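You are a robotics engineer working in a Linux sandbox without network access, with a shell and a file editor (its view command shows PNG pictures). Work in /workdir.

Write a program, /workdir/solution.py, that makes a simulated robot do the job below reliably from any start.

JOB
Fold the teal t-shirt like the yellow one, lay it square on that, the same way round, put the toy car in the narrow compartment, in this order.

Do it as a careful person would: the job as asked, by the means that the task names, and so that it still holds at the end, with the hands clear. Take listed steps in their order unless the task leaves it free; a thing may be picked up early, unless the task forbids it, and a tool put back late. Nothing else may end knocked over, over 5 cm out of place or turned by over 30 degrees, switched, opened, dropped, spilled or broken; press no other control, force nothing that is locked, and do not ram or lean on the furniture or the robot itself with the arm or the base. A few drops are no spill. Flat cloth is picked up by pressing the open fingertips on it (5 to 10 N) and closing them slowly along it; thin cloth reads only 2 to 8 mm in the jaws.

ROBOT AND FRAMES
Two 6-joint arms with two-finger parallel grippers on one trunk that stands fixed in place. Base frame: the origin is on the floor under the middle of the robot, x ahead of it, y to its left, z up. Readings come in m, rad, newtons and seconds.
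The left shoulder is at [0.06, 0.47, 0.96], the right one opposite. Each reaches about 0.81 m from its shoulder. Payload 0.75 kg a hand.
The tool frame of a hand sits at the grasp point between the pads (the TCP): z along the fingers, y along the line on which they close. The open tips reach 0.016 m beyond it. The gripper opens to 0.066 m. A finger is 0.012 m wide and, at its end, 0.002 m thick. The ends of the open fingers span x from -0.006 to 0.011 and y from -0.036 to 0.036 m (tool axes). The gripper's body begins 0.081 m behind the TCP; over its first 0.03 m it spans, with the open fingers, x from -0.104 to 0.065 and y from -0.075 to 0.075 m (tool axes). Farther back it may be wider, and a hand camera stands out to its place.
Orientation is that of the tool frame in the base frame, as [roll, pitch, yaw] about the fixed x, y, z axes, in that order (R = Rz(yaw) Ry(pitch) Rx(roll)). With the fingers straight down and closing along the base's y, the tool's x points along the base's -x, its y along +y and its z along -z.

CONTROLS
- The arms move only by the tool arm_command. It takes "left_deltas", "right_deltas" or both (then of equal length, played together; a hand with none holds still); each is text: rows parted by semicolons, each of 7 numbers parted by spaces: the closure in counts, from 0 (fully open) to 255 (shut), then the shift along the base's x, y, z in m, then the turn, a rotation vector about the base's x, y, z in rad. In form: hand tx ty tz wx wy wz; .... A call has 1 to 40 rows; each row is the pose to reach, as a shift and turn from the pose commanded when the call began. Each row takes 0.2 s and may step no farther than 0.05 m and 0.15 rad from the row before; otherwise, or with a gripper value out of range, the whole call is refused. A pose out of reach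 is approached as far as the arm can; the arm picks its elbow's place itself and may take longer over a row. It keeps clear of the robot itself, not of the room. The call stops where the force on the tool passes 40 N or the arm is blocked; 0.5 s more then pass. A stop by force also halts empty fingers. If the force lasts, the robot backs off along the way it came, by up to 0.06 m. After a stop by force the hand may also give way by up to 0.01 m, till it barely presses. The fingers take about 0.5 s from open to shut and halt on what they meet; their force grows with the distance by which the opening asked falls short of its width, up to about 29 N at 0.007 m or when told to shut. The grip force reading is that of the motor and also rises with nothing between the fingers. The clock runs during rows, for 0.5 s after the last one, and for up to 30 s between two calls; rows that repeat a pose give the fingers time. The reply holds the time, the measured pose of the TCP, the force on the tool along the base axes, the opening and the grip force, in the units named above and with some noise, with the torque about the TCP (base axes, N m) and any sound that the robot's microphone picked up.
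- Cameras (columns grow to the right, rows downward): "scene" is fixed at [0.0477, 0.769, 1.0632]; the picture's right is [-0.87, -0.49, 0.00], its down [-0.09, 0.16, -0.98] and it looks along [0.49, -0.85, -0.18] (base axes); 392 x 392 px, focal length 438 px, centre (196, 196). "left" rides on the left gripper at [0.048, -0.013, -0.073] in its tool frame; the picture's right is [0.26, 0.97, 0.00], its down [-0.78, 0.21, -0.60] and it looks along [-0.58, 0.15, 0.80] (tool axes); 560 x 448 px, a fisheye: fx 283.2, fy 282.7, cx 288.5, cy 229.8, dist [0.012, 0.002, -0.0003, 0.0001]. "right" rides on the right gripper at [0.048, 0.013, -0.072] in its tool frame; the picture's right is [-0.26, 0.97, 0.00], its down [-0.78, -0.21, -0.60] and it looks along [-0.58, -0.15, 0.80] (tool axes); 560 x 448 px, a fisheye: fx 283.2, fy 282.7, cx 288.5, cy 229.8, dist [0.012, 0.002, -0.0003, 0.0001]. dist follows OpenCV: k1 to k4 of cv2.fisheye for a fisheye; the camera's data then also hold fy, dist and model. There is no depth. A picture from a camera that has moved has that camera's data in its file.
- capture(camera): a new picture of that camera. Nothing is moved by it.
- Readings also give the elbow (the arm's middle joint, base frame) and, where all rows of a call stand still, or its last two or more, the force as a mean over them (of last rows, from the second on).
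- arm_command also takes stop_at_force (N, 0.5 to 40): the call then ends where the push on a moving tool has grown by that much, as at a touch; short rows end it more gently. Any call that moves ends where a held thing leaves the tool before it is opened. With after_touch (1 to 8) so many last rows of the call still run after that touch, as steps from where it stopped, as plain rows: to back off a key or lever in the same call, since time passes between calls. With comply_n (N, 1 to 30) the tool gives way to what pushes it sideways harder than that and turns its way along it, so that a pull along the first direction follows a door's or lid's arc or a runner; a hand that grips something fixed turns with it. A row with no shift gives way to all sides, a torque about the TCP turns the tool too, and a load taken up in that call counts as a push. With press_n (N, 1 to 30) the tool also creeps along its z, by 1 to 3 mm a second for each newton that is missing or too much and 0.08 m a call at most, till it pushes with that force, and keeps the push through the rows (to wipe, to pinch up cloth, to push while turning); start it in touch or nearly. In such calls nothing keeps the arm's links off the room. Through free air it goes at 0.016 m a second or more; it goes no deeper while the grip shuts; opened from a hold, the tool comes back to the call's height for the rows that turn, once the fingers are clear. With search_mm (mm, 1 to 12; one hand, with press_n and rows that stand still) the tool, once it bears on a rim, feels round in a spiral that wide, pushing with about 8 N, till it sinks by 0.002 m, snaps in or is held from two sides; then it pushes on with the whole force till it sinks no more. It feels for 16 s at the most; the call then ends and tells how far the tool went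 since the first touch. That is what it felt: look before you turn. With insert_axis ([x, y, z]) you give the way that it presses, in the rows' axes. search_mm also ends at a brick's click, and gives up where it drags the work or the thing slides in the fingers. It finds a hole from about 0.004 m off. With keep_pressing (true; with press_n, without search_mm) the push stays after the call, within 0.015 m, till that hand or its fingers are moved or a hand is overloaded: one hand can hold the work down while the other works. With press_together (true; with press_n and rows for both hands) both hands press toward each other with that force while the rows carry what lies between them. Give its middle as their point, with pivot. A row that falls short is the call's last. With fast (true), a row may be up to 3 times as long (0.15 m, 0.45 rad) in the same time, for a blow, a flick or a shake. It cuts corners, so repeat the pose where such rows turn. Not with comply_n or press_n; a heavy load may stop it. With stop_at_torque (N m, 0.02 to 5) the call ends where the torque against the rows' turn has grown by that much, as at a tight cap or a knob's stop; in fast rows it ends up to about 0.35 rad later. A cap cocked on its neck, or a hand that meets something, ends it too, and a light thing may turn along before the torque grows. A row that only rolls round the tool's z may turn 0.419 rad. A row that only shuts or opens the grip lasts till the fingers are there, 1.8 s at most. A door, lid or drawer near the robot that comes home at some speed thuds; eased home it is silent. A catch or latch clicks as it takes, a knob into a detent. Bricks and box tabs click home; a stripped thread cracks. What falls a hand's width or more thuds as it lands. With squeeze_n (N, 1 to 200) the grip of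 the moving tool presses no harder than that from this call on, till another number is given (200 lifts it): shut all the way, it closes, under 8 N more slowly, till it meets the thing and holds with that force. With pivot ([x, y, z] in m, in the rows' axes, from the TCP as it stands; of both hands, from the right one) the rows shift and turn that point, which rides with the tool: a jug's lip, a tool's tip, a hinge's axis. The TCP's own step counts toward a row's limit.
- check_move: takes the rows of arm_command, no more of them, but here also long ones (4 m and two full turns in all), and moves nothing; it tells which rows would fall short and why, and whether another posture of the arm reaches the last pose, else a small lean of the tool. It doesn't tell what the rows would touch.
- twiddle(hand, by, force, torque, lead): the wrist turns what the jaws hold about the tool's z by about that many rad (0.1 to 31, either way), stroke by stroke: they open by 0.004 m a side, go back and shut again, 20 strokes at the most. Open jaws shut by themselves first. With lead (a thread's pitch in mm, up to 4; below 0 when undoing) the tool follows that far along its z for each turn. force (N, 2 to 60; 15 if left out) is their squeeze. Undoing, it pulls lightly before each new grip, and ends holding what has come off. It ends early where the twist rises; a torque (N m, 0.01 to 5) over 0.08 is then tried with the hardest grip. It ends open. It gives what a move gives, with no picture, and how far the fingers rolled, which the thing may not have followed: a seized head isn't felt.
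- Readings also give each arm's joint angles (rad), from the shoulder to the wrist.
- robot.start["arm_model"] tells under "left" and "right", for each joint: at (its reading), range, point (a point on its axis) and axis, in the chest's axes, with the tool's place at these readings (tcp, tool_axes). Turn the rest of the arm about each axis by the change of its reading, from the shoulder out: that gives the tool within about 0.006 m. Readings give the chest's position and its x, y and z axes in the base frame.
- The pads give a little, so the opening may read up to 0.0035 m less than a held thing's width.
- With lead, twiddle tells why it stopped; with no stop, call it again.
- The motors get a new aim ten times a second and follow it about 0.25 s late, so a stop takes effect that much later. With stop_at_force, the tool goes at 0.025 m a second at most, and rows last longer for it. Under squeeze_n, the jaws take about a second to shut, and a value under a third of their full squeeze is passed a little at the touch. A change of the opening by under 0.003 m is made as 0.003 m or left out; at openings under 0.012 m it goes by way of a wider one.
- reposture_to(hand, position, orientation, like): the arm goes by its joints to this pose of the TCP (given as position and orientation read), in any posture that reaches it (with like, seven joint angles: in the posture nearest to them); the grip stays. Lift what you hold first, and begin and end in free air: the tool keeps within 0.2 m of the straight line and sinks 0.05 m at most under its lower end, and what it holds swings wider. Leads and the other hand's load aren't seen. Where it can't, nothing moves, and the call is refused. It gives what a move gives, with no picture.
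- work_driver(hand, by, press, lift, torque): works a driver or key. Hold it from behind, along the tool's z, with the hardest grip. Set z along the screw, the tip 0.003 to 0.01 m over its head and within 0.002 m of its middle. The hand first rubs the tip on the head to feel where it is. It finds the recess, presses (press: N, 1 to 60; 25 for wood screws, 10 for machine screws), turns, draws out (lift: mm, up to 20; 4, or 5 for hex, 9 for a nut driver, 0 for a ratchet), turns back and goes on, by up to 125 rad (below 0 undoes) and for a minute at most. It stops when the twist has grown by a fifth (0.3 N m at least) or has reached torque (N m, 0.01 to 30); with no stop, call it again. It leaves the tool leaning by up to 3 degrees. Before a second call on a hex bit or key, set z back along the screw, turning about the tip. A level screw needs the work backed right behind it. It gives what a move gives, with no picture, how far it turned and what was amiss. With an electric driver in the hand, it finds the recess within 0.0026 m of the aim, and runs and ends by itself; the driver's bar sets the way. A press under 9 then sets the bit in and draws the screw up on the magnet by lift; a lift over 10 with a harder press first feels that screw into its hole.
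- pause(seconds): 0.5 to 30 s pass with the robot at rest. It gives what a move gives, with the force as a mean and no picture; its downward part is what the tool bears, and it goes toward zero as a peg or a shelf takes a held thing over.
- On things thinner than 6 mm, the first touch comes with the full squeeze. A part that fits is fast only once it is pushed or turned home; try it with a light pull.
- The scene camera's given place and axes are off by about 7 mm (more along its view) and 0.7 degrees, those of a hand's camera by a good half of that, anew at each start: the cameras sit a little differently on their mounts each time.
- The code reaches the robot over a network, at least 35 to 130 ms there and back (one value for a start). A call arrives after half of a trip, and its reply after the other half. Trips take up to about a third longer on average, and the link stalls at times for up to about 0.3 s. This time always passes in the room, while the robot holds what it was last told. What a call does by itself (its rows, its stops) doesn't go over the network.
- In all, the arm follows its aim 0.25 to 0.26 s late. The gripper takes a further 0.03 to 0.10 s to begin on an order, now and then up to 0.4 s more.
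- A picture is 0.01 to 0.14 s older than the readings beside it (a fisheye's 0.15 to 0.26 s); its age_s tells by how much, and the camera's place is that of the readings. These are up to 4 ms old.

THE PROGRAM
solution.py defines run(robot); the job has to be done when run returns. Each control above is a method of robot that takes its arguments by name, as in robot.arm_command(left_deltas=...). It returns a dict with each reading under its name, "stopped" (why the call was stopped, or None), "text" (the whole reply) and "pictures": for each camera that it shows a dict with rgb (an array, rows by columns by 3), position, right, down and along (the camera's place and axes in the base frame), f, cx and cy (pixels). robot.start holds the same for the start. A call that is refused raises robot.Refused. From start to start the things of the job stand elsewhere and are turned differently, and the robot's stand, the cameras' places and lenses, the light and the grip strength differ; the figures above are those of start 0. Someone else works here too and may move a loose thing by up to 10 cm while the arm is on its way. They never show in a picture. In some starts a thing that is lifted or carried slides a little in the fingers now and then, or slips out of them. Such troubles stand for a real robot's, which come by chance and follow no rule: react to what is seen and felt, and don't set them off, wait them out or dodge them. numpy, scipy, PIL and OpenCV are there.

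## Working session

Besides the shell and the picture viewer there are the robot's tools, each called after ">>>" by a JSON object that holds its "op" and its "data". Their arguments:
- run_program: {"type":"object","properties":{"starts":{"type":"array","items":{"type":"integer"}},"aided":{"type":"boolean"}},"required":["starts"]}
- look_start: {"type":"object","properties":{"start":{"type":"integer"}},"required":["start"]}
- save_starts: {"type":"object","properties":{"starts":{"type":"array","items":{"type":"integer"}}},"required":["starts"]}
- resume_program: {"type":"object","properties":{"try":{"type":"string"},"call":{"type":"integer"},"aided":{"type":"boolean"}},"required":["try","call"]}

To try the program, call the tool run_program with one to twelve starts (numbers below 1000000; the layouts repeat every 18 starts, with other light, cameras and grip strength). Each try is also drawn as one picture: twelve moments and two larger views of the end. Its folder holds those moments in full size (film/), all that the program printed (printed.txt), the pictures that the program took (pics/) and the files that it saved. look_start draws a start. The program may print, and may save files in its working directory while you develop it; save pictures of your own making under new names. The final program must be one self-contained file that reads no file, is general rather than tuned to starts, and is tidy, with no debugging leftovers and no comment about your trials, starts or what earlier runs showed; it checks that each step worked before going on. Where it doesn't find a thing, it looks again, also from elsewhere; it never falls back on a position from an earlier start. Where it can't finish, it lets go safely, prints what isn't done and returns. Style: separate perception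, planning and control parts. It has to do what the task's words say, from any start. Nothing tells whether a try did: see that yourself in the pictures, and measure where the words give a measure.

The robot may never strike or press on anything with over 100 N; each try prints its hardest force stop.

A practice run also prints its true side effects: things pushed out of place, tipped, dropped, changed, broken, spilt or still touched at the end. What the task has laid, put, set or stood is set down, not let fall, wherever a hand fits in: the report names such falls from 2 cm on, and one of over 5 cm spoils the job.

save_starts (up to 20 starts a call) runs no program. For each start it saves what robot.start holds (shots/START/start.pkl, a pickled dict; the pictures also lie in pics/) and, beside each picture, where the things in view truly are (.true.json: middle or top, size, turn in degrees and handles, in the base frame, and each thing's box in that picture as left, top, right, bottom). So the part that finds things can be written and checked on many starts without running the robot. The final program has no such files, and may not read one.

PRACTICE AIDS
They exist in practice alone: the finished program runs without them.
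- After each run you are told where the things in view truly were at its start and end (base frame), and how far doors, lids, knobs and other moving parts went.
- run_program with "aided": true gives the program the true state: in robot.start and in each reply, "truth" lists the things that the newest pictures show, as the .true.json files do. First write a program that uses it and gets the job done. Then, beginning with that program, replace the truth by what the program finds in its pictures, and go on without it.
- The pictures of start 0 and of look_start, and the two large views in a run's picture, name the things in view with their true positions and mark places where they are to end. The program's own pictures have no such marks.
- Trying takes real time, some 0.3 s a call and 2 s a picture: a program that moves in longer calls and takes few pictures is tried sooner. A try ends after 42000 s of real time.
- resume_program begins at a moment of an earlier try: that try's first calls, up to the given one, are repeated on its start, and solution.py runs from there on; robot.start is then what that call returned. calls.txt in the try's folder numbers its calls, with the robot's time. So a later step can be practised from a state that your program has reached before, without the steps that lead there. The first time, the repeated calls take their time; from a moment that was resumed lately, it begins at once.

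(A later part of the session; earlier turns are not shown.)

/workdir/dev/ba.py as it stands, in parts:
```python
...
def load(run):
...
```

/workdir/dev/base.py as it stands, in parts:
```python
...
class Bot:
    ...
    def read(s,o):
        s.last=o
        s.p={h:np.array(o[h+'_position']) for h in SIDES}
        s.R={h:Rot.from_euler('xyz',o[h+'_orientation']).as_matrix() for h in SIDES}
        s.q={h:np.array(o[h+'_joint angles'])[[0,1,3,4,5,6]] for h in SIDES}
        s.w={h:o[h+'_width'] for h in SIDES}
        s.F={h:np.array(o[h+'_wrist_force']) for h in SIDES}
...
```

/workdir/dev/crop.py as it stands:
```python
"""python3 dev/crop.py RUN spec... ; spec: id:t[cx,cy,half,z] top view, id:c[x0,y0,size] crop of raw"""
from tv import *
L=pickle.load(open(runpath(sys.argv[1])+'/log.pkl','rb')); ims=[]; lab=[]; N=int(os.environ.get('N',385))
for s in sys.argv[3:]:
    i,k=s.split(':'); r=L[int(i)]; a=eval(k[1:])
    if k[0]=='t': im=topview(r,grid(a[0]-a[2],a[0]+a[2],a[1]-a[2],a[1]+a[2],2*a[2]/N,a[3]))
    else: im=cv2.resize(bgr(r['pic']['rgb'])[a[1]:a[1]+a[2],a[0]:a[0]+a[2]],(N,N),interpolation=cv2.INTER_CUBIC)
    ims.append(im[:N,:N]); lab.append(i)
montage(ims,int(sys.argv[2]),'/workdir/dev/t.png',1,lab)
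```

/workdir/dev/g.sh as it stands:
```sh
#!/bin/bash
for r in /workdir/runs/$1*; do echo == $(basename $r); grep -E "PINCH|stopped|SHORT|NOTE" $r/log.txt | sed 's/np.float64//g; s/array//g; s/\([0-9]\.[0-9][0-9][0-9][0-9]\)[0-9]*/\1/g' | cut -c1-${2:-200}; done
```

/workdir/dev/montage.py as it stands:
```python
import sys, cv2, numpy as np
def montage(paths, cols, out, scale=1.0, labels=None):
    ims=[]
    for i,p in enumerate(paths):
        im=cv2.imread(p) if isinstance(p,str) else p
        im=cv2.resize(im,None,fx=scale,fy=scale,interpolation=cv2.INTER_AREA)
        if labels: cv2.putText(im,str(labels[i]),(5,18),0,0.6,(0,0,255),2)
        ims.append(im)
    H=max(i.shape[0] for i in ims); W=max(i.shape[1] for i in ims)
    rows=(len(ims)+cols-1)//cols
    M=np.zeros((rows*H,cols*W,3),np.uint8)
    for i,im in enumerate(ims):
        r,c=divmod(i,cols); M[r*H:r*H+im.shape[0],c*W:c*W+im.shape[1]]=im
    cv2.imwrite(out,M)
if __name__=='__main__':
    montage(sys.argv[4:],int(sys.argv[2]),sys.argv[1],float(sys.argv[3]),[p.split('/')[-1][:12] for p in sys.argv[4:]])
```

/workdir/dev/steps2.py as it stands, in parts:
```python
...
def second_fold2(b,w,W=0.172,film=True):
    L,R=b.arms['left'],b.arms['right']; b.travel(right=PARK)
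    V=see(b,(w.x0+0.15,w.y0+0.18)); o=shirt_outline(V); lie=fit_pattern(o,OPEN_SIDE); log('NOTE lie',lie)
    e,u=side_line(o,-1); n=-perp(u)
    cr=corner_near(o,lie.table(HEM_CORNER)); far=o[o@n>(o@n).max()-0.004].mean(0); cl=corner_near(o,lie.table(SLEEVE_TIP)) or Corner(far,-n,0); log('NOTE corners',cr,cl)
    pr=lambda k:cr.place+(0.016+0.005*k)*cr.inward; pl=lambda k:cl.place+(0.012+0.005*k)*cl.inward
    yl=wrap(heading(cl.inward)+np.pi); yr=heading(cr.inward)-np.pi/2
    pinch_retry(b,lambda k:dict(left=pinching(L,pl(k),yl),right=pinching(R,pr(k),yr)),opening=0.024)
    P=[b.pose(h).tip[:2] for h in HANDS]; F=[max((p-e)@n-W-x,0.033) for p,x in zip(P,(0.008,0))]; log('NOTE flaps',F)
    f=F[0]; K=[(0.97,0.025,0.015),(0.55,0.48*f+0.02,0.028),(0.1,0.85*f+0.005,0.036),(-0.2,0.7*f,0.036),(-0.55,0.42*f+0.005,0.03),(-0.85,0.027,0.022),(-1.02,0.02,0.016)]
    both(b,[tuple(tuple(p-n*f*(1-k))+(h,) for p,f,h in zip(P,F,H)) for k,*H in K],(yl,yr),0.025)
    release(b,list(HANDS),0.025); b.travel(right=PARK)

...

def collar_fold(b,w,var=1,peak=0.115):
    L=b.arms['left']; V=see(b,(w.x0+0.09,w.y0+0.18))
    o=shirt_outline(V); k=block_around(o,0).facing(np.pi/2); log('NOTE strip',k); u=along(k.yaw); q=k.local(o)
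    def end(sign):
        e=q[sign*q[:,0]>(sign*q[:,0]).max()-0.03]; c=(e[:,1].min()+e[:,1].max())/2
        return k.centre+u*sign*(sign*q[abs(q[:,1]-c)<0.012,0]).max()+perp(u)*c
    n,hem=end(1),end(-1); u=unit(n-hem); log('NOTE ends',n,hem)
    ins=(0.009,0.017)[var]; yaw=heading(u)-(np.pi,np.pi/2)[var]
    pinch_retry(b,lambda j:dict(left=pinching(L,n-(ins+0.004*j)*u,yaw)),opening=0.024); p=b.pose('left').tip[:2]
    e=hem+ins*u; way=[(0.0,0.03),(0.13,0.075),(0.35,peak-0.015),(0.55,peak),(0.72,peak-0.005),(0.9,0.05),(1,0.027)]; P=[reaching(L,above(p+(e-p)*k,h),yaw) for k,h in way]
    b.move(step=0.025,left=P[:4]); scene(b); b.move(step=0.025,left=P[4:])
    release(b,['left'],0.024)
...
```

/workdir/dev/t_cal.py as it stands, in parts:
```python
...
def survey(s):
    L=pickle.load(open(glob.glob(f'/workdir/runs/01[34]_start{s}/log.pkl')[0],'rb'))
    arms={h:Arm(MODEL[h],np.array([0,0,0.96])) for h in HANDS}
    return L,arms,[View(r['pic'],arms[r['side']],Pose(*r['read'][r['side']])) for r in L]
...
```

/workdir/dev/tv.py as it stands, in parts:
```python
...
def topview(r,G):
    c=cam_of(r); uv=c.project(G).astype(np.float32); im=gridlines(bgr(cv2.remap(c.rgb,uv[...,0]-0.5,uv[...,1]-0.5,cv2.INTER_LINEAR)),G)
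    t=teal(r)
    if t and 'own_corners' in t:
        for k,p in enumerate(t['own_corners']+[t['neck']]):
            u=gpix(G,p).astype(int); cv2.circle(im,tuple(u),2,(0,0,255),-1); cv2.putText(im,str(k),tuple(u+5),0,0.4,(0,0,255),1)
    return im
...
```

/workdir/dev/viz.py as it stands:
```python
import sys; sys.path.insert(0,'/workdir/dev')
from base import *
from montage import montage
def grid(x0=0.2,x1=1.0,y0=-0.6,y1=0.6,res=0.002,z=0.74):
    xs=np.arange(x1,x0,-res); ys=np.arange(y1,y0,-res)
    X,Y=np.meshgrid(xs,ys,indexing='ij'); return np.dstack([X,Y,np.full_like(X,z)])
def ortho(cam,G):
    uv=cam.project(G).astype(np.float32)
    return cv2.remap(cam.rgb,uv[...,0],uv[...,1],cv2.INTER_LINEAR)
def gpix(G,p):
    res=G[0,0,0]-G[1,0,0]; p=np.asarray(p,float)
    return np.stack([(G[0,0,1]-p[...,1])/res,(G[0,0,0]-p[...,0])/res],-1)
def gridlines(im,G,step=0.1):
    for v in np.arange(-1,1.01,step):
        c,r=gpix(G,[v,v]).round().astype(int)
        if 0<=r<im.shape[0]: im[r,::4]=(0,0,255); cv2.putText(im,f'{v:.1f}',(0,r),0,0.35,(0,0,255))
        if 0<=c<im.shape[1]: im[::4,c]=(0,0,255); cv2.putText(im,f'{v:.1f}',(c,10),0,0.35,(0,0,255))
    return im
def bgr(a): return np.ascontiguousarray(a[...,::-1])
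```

View /workdir/dev/t.png

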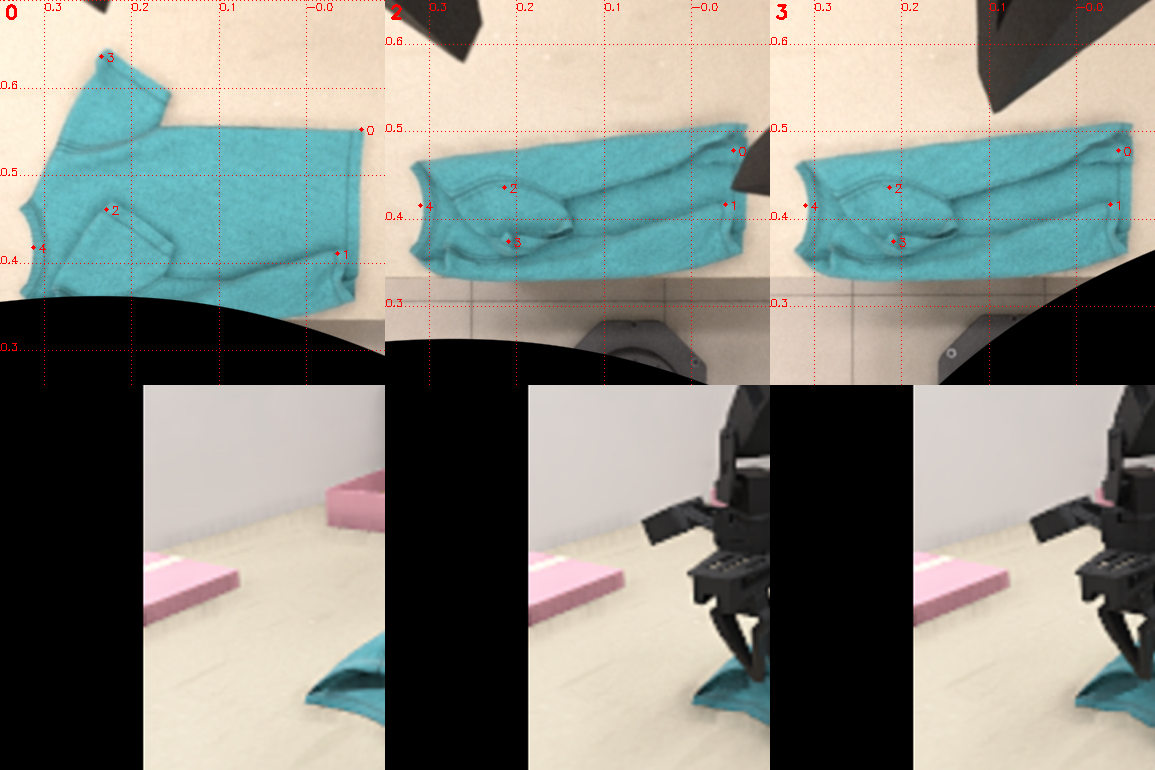

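```bash
cd /workdir && python3 - <<'EOF'
s=open('dev/steps2.py').read()
s=s.replace("zip(P,(0.008,0))","zip(P,(0.032,0))")
s=s.replace("K=[(0.97,0.025,0.015),(0.55,0.48*f+0.02,0.028),(0.1,0.85*f+0.005,0.036),(-0.2,0.7*f,0.036),(-0.55,0.42*f+0.005,0.03),(-0.85,0.027,0.022),(-1.02,0.02,0.016)]",
 "K=[(0.97,0.025,0.015),(0.55,0.48*f+0.025,0.03),(0.05,0.95*f+0.015,0.04),(-0.3,0.9*f+0.012,0.04),(-0.7,0.55*f+0.012,0.03),(-0.92,0.035,0.022),(-1.0,0.02,0.016)]")
s=s.replace("def collar_fold(b,w,var=1","def collar_fold(b,w,var=0")
open('dev/steps2.py','w').write(s)
EOF
cd dev && python3 -c "import steps2"
```

```text
(no output)
```

>>> {"op": "resume_program", "data": {"try": "030_start0", "call": 38, "aided": true}}

```text
start 0: the program crashed; ended at 137 s after 35 calls; force stops 0; side effects: gift tee is still touched; picture: runs/033_start0/film.png
truly, at the start (base frame, m): teal t-shirt middle [0.573, 0.34, 0.762], its own corners (two of the hem, then the upper outer ends) [[0.488, 0.322, 0.742], [0.578, 0.256, 0.741], [0.635, 0.278, 0.741], [0.464, 0.392, 0.741]], the middle of its top edge [0.634, 0.346, 0.742], 26% lying open; toy car middle [0.475, -0.253, 0.759], turned 115.0 degrees
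truly, at the end (base frame, m): teal t-shirt middle [0.433, 0.015, 0.752], its own corners (two of the hem, then the upper outer ends) [[0.481, -0.084, 0.749], [0.412, -0.064, 0.753], [0.48, 0.0, 0.746], [0.453, 0.038, 0.744]], the middle of its top edge [0.441, -0.044, 0.774], 28% lying open; toy car middle [0.475, -0.253, 0.759], turned 115.0 degrees; pink gift box middle [0.721, -0.301, 0.774], turned -82.0 degrees; small glue bottle middle [0.485, -0.52, 0.793], turned -90.0 degrees; round paste brush middle [0.396, -0.554, 0.757], turned 0.0 degrees; spare roller sleeve middle [0.563, -0.495, 0.77], turned 90.0 degrees; folded yellow t-shirt middle [0.754, -0.296, 0.774], turned -82.0 degrees
Traceback (most recent call last):
  File "solution.py", line 7, in run
    middle_grasp(b,w); mark(b,'grasp')
    ~~~~~~~~~~~~^^^^^
  File "/workdir/dev/steps2.py", line 97, in middle_grasp
    p=k.centre; slide(b,'left',p,p+u*(shift+0.01),k.yaw,0,force=4,z=0.008)
                ~~~~~^^^^^^^^^^^^^^^^^^^^^^^^^^^^^^^^^^^^^^^^^^^^^^^^^^^^^
  File "/workdir/dev/h.py", line 92, in slide
    b.move(step=0.02,turn=0.08,**{h:Pose(above(q,dep(q)),tool_axes(yaw+turn))})
    ~~~~~~^^^^^^^^^^^^^^^^^^^^^^^^^^^^^^^^^^^^^^^^^^^^^^^^^^^^^^^^^^^^^^^^^^^^^
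  File "/workdir/src/d_control.py", line 117, in move
    self.play(paths, None if opening is None else {h: [opening] * len(paths[h]) for h in ways})
    ~~~~~~~~~^^^^^^^^^^^^^^^^^^^^^^^^^^^^^^^^^^^^^^^^^^^^^^^^^^^^^^^^^^^^^^^^^^^^^^^^^^^^^^^^^^
  File "/workdir/src/d_control.py", line 67, in play
    commands = {h: self.commands(h, rest[h]) for h in paths}
                   ~~~~~~~~~~~~~^^^^^^^^^^^^
  File "/workdir/src/d_control.py", line 51, in commands
    raise Failure(f"the {hand} arm does not reach {np.round(pose.tip, 2)}")
h.Failure: the left arm does not reach [ 0.43 -0.02  0.74]
```

```bash
cd /workdir; dev/g.sh 033; grep "shot" runs/033_start0/log.txt | cut -c1-170
```

```text
== 033_start0
NOTE world Table(near=(0.3345), far=(1.0124), left=(0.4715)) -0.05
NOTE MARK setup t= 77.7 real 3
NOTE lie Lie(origin=([ 0.4156, -0.0516]), angle=(0.0217), fit=0.9765)
NOTE edge -1 [ 7  3  0 -1 -4  0  5  0 -2 -2 -4 -3 -2 -2 -1  0  2  2  3  6]
NOTE corners Corner(place=([ 0.5493, -0.0613]), inward=([-0.7078,  0.7064]), sharpness=(1.5107)) Corner(place=([0.6403, 0.2286]), inward=([-0.9577, -0.2878]), sharpness=(1.6326))
PINCH left [0.6342 0.2268 0.7421] at [0.6323 0.2247 0.7415] 0.0036 6.7
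PINCH right [ 0.542  -0.046   0.7421] at [ 0.5402 -0.0423  0.7465] 0.0023 28.9
NOTE flaps [(0.0979), 0.033]
NOTE margins {'left': [0.15, 0.21, 0.46, 0.56, 0.62, 0.61, 0.59], 'right': [0.16, 0.17, 0.18, 0.19, 0.19, 0.17, 0.17]}
NOTE MARK fold2 t= 102.0 real 134
NOTE strip Block(centre=([0.4236, 0.1282]), yaw=(1.6220), size=([0.3897, 0.1792]), top=0)
NOTE ends [0.4218 0.3066] [ 0.4383 -0.0646]
PINCH left [0.4222 0.2976 0.74  ] at [0.4224 0.2961 0.7405] 0.0025 9.1
NOTE MARK fold3 t= 129.0 real 255
NOTE packet Block(centre=([0.4288, 0.0086]), yaw=(-1.6263), size=([0.1886, 0.1835]), top=0)
NOTE shift 0.03
  shot 0 left truth [[0.552, -0.063, 0.742], [0.41, -0.036, 0.749], [0.461, 0.228, 0.752], [0.636, 0.234, 0.75]] [0.417, 0.312, 0.742] 0.74 0.773
  shot 1 left truth [[0.552, -0.063, 0.742], [0.41, -0.036, 0.749], [0.461, 0.228, 0.752], [0.636, 0.234, 0.75]] [0.417, 0.312, 0.742] 0.74 0.773
  shot 2 left truth [[0.483, -0.056, 0.749], [0.417, -0.039, 0.75], [0.467, 0.225, 0.748], [0.432, 0.218, 0.774]] [0.422, 0.308, 0.742] 0.54 0.782
  shot 3 left truth [[0.483, -0.056, 0.749], [0.417, -0.039, 0.75], [0.467, 0.225, 0.748], [0.432, 0.218, 0.774]] [0.422, 0.308, 0.742] 0.54 0.782
  shot 4 scene truth [[0.487, -0.055, 0.749], [0.417, -0.039, 0.751], [0.468, 0.121, 0.801], [0.442, 0.101, 0.754]] [0.431, 0.114, 0.861] 0.37 0.861
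  shot 5 left truth [[0.484, -0.084, 0.749], [0.412, -0.063, 0.752], [0.478, 0.002, 0.756], [0.453, 0.039, 0.745]] [0.439, -0.049, 0.771] 0.29 0.799
```

```bash
cd /workdir && python3 dev/crop.py 033 3 "2:t[.43,.13,.22,.75]" "4:c[80,140,200]" "5:t[.43,.01,.15,.765]"; cat runs/033_start0/calls.txt | tail -32 | tr '\n' ';'
```

```text
42 82.3 s capture;43 84.3 s arm_command;44 85.4 s pause;45 85.4 s capture;46 88.3 s arm_command;47 89.5 s arm_command;48 91.4 s arm_command;49 93.3 s arm_command;50 97.3 s arm_command;51 98.3 s arm_command;52 99.7 s arm_command;53 102.0 s arm_command;54 104.3 s arm_command;55 105.3 s pause;56 105.3 s capture;57 107.3 s arm_command;58 108.4 s pause;59 108.4 s capture;60 112.3 s arm_command;61 113.4 s arm_command;62 114.6 s arm_command;63 116.5 s arm_command;64 119.5 s arm_command;65 119.5 s capture;66 121.9 s arm_command;67 127.6 s arm_command;68 129.0 s arm_command;69 131.3 s arm_command;70 132.4 s pause;71 132.4 s capture;72 135.4 s arm_command;73 136.9 s arm_command;
```

View /workdir/dev/t.png

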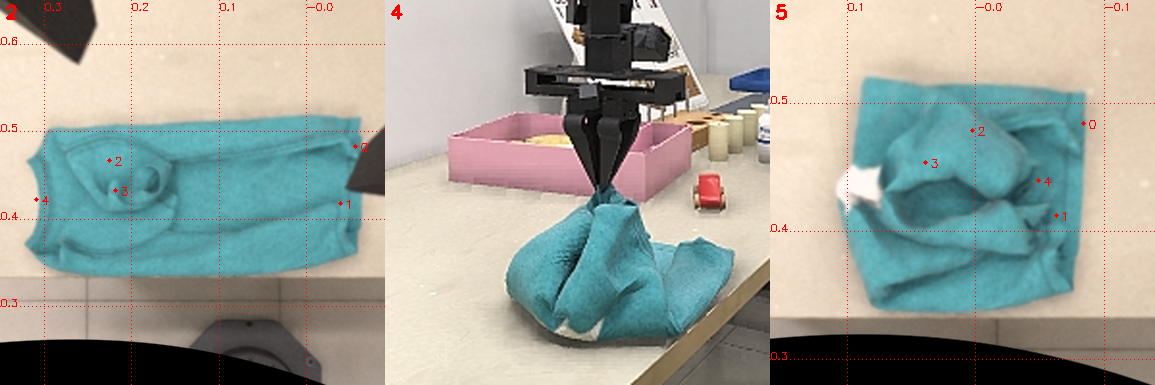

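```bash
cd /workdir && python3 dev/crop.py 030 3 "0:t[.54,.26,.08,.745]" && cp dev/t.png dev/t1.png && python3 dev/crop.py 028 3 "6:t[.43,-.01,.13,.765]" "7:t[.43,-.01,.13,.765]" && python3 - <<'EOF'
import sys; sys.path.insert(0,'/workdir/dev')
from tv import *
L=pickle.load(open(sorted(glob.glob('/workdir/runs/*_start0/survey.pkl'))[-1],'rb')) if glob.glob('/workdir/runs/*_start0/survey.pkl') else None
a=cv2.imread('/workdir/dev/t1.png')[:385,:385]; b=cv2.imread('/workdir/dev/t.png')[:385,:770]
X=pickle.load(open('/workdir/cal/0.pkl','rb'))[0]
r=L[-1]; r['errors']=X[r['side']]
c=topview(r,grid(.754-.13,.754+.13,-.296-.13,-.296+.13,.26/385,.785))[:385,:385]
cv2.imwrite('/workdir/dev/t.png',np.hstack([a,b,c]))
EOF
```

```text
(no output)
```

View /workdir/dev/t.png

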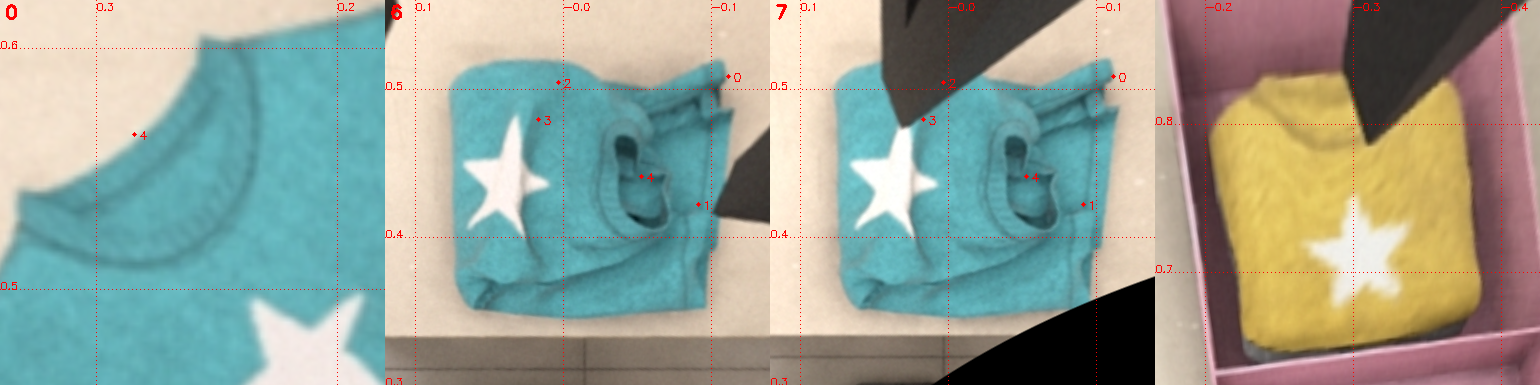

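```bash
cd /workdir; ls; ls dev src; cat solution.py; cat dev/h.py
```

```text
cal
dev
pics
runs
shots
solution.py
src
start0
dev:
__pycache__
ba.py
base.py
crop.py
dry.py
fric.py
g.sh
h.py
last.sh
layouts.py
lines.py
m0.png
m12.png
m6.png
montage.py
ms.png
mv.py
raw.py
show.py
steps.py
steps2.py
t.png
t1.png
t_cal.py
t_col.py
t_kin.py
t_th.py
t_w.py
t_w2.py
t_x.py
t_y.py
top.py
tv.py
u.png
viz.py

src:
a_geometry.py
b1_calibration.py
b2_things.py
b3_shirt.py
c_planning.py
d_control.py
import sys; sys.path.insert(0,'/workdir/dev')
from steps2 import *
def run(robot):
    b,w=setup(robot); mark(b,'setup')
    second_fold2(b,w,film=False); mark(b,'fold2')
    collar_fold(b,w); mark(b,'fold3')
    middle_grasp(b,w); mark(b,'grasp')
    lay_middle(b,w); mark(b,'laid')
import sys,os,glob,pickle,time
sys.path.insert(0,'/workdir/dev')
for _f in sorted(glob.glob(os.environ.get('SRC','/workdir/src')+'/*.py')): exec(compile(open(_f).read(),_f,'exec'),globals())
np.set_printoptions(suppress=True,linewidth=200,precision=4)
from montage import montage
d=np.radians
MODEL=pickle.load(open('/workdir/shots/0/start.pkl','rb'))['arm_model']
T0=time.time(); STATES={}; SHOTS=[]
def log(*a):
    with open('log.txt','a') as f: print(*a,file=f)
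def key(reply): return (round(reply['time_s'],1),)+tuple(np.round(reply['left_position'],2))+tuple(np.round(reply['right_position'],2))
def trace(b,paths):
    o=b.reply
    for h in paths:
        P=b.pose(h)
        log(f"  t={o['time_s']:.1f} ({time.time()-T0:.0f}s) {h} tip={P.tip.round(4)} e={((P.tip-b.aim[h].tip)*1000).round(1)} eR={np.degrees(rotvec(P.R@b.aim[h].R.T)).round(1)} w={b.width[h]} gf={b.grip_force[h]} F={o[h+'_wrist_force']}",(o['stopped'] or '')[:90], 'SHORT '+o['text'][o['text'].find('short')-60:][:200] if 'short' in o['text'] else '')
    STATES[o['time_s']]=dict(sent=dict(b.sent),aim=dict(b.aim),lag=dict(b.lag),opening=dict(b.opening),read=dict(b.read))
    pickle.dump({t:{k:{h:tuple(v) if isinstance(v,tuple) else v for h,v in x.items()} for k,x in s.items()} for t,s in STATES.items()},open('states.pkl','wb'))
def startno(): return int(os.getcwd().split('start')[-1])
def body(robot,cal=True):
    b=Body(robot,robot.start.get('arm_model') or MODEL); s=startno()
    if cal:
        f=f'/workdir/cal/{s}.pkl'
        X=pickle.load(open(f if os.path.exists(f) else f'/workdir/runs/004_start{s}/cal.pkl','rb'))[0]
        for h in HANDS: b.arms[h].errors=X[h]; b.restart(h)
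    t=robot.start['time_s']
    if t>0:
        for f in sorted(glob.glob(f'/workdir/runs/*_start{s}/states.pkl'))[::-1]:
            S=pickle.load(open(f,'rb')); ts=[x for x in S if x<=t+0.15]
            if ts and t-max(ts)<4 and all(dist(S[max(ts)]['read'][h][0],b.read[h].tip)<0.003 for h in HANDS):
                x=S[max(ts)]; b.lag=x['lag']; b.opening=x['opening']; b.sent={h:Pose(*x['sent'][h]) for h in HANDS}; b.aim={h:Pose(*x['aim'][h]) for h in HANDS}; log('state from',f,max(ts)); break
        for h in HANDS: b.holding[h]=b.opening[h]==SHUT and b.width[h]>0.001
    return b
def shot(b,h,settle=True):
    if settle and h!='scene': b.take(b.robot.pause(seconds=0.5))
    o=b.robot.capture(camera=h); pic=o['pictures'][h]
    rec=dict(side=h,pic=pic,truth=o.get('truth'),read={k:tuple(v) for k,v in b.read.items()},w=dict(b.width),errors=b.arms[h].errors.copy() if h in HANDS else None)
    SHOTS.append(rec); pickle.dump(SHOTS,open('log.pkl','wb'))
    for t in o.get('truth') or []:
        if t['name'].startswith('teal'): log('  shot',len(SHOTS)-1,h,'truth',t.get('own_corners'),t.get('neck'),t.get('lies_open'),t.get('top_z'))
    return rec
def teal(rec):
    for t in rec['truth'] or []:
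        if t['name'].startswith('teal'): return t
def fit(b,h,tip,yaw,free=True):
    a=b.arms[h]; tip=np.array(tip,float); best=None
    for lean in d(np.arange(0,50 if tip[2]<0.85 else 90,2.5)):
        P=Pose(tip,tool_axes(yaw,lean,a.bearing(tip) if free else yaw)); m=a.margin(P)
        if m>0.15: return P
        if best is None or m>best[0]: best=(m,P)
    log('LOW margin',h,tip,best[0]); return best[1]
def pinch(b,h,xy,yaw,opening=0.035,force=8,rows=6,lift=0.03,R=None,z=0):
    a=b.arms[h]
    if R is None:
        best=None
        for lean in d(np.arange(0,50,2.5)):
            s=1 if np.cos(yaw-a.bearing(xy))>0 else -1
            R=tool_axes(yaw,s*lean); m=min(a.margin(Pose(above(xy,k),R)) for k in (-0.01,0.06))
            if best is None or m>best[0]: best=(m,R)
            if m>0.15: break
        R=best[1]
    b.travel(opening=opening,**{h:Pose(above(xy,0.07+z),R)})
    b.move(step=0.02,**{h:Pose(above(xy,0.022+z),R)})
    e=b.pose(h).tip-b.aim[h].tip; e[2]=0
    depth=force*a.radius(xy)**2/310
    b.move(step=0.008,**{h:Pose(above(xy,z-depth)-e,R)})
    b.set_opening([h],SHUT,rows)
    if lift: b.move(step=0.015,**{h:Pose(above(xy,lift+z),R)})
    b.holding[h]=b.width[h]>EMPTY_WIDTH
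    log('PINCH',h,xy,b.width[h],b.grip_force[h]); return b.holding[h]
def cam_of(rec):
    c=Camera(rec['pic'])
    if rec['side'] in HANDS:
        a=Arm(MODEL[rec['side']],np.array([0,0,0.96])); a.errors=rec['errors']; r=Pose(*rec['read'][rec['side']]); t=a.true_pose(r); M=t.R@r.R.T
        c.p=t.tip+M@(c.p+c.R@a.errors[15:18]-r.tip); c.R=M@c.R@rot(a.errors[12:15])
    return c
def sync(b):
    for h,s in zip(HANDS,(1,-1)):
        P=Pose(np.array([0.36,0.3*s,1.08]),tool_axes(0))
        b.take(b.robot.reposture_to(hand=h,position=tcp(P).tolist(),orientation=Rotation.from_matrix(P.R).as_euler('xyz').tolist()))
        b.sent[h]=P; b.aim[h]=b.pose(h)
def look(b,*pts,h='left',yaw=0):
    for p in pts:
        b.travel(opening=0.066,**{h:fit(b,h,p,d(yaw))}); r=shot(b,h)
    return r
PARK=Pose(np.array([0.3,-0.25,1.0]),tool_axes(d(30)))
def slide(b,h,p,q,yaw,turn,force=6,opening=0.066,z=0.003):
    a=b.arms[h]; p=np.array(p,float); q=np.array(q,float)
    b.travel(opening=opening,**{h:Pose(above(p,0.06),tool_axes(yaw))})
    dep=lambda x: z-force*a.radius(x)**2/310
    b.move(step=0.012,**{h:Pose(above(p,dep(p)),tool_axes(yaw))})
    b.move(step=0.02,turn=0.08,**{h:Pose(above(q,dep(q)),tool_axes(yaw+turn))})
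    b.move(**{h:Pose(above(q,0.07),tool_axes(yaw+turn))})
def release(b,hands,opening=0.03,up=0.08):
    b.set_opening(hands,opening); b.move(**{h:Pose(b.aim[h].tip+UP*up,b.aim[h].R) for h in hands})
def pinch_R(b,h,xy,yaw):
    a=b.arms[h]; best=None
    for lean in d(np.arange(0,50,2.5)):
        s=1 if np.cos(yaw-a.bearing(xy))>0 else -1
        R=tool_axes(yaw,s*lean); m=min(a.margin(Pose(above(xy,k),R)) for k in (-0.01,0.06))
        if best is None or m>best[0]: best=(m,R)
        if m>0.15: break
    if best[0]<0.05: log('LOW pinch',h,xy,best[0])
    return best[1]
def pinch2(b,opening=0.03,force=7,rows=5,lift=0.02,**T):
    """T: hand -> (xy,yaw) or (xy,R)"""
    R={h:pinch_R(b,h,*T[h]) if np.ndim(T[h][1])==0 else T[h][1] for h in T}; P=lambda z,e=None:{h:Pose(above(T[h][0],z[h] if isinstance(z,dict) else z)-(e[h] if e else 0),R[h]) for h in T}
    b.travel(opening=opening,**P(0.075)); b.move(step=0.02,**P(0.025))
    e={h:b.pose(h).tip-b.aim[h].tip for h in T}
    for h in T: e[h][:2]+=along(b.arms[h].bearing(T[h][0]))*0.02*max(b.arms[h].radius(T[h][0])-0.4,0)
    b.move(step=0.009,**P({h:0.002-force*b.arms[h].radius(T[h][0])**2/310 for h in T},e))
    b.set_opening(list(T),SHUT,rows)
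    at={h:b.pose(h).tip for h in T}
    if lift: b.move(step=0.015,**P(lift))
    for h in T: b.holding[h]=b.width[h]>EMPTY_WIDTH; log('PINCH',h,T[h][0],'at',at[h],b.width[h],b.grip_force[h])
DEBUG={}
def view(b,h,settle=True):
    r=shot(b,h,settle); v=View(r['pic'],b.arms[h],b.read[h]); v.truth=r['truth']; return v
def view_of(r):
    a=Arm(MODEL[r['side']],np.array([0,0,0.96])); a.errors=r['errors']; return View(r['pic'],a,Pose(*r['read'][r['side']]))
SURVEY=[((0.36,0.30,1.12),0,0,0),((0.44,0.42,1.05),60,0,0),((0.42,0.38,1.0),20,25,-90),((0.40,0.25,1.0),-20,25,90),((0.34,0.2,0.92),-10,0,0),((0.42,0.26,1.10),-80,0,0),((0.56,0.25,1.08),-150,22,-25),((0.52,0.22,1.05),-30,15,-25)]
class W: pass
def setup(robot):
    """body + world; surveys at time 0, else loads the world of an earlier run of this start"""
    s=startno(); f=f'/workdir/cal/{s}.pkl'; g=f'/workdir/cal/w{s}.pkl'; w=W()
    if robot.start['time_s']==0:
        b=body(robot,os.path.exists(g)); sync(b)
        if not os.path.exists(g):
            V=[]
            for p,yaw,lean,to in SURVEY:
                b.travel(**{h:Pose(np.array(p)*[1,k,1],tool_axes(d(yaw*k),d(lean),d(to*k))) for h,k in zip(HANDS,(1,-1))})
                V+=[view(b,'left'),view(b,'right',False)]
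            sent=dict(b.sent); T=calibrate(V,[b.arms[h] for h in HANDS])
            for h in HANDS: b.aim[h]=b.pose(h)
            pile=find_pile(V); box=find_box(V,pile)
            X=dict(table=T,pile=pile,box=box,comp=find_compartment(V,box),car=find_car(V),lid=find_lid(V,box))
            pickle.dump(({h:b.arms[h].errors for h in HANDS},tuple(T)),open(f,'wb')); pickle.dump({k:v and tuple(v) for k,v in X.items()},open(g,'wb'))
            os.rename('log.pkl','survey.pkl'); SHOTS.clear()
    else: b=body(robot)
    for k,v in pickle.load(open(g,'rb')).items(): setattr(w,k,v and (Table if k=='table' else Block)(*v))
    c=w.box.corners(); w.x0=w.table.near; w.y0=max(-0.05,c[:,1].max()+0.04 if c[np.argmax(c[:,1]),0]<w.x0+0.38 else -1)
    log('NOTE world',w.table,w.y0)
    return b,w
def runno(): return int(os.path.basename(os.getcwd())[:3])
def see(b,target,yaws=(-25,20),height=0.45,h='left'):
    V=[]
    for y in yaws:
        b.travel(opening=0.066,**{h:viewing(b.arms[h],np.array(target)+perp(along(0))*y*0.002,height,d(y))}); V.append(view(b,h))
    return V
def press_depth(b,h,xy,force): return force*b.arms[h].radius(xy)**2/310
def pinchp(b,opening=0.03,force=7,rows=5,lift=0.02,**P):
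    """P: hand -> Pose on the cloth"""
    up=lambda z,e=None:{h:Pose(P[h].tip+UP*(z[h] if isinstance(z,dict) else z)-(e[h] if e else 0),P[h].R) for h in P}
    b.travel(opening=opening,**up(0.075)); b.move(step=0.02,**up(0.025))
    e={h:b.pose(h).tip-b.aim[h].tip for h in P}
    for h in P: e[h][:2]+=along(b.arms[h].bearing(P[h].tip))*0.02*max(b.arms[h].radius(P[h].tip)-0.4,0)
    b.move(step=0.009,**up({h:0.002-press_depth(b,h,P[h].tip,force) for h in P},e))
    b.set_opening(list(P),SHUT,rows)
    at={h:b.pose(h).tip for h in P}
    if lift: b.move(step=0.015,**up(lift))
    for h in P: b.holding[h]=b.width[h]>EMPTY_WIDTH; log('PINCH',h,P[h].tip,'at',at[h],b.width[h],b.grip_force[h])
    return all(b.holding[h] for h in P)
def wait(b,s): b.take(b.robot.pause(seconds=s)); b.check_holds()
def mark(b,name): log('NOTE MARK',name,'t=',b.reply['time_s'],f'real {time.time()-T0:.0f}')
```

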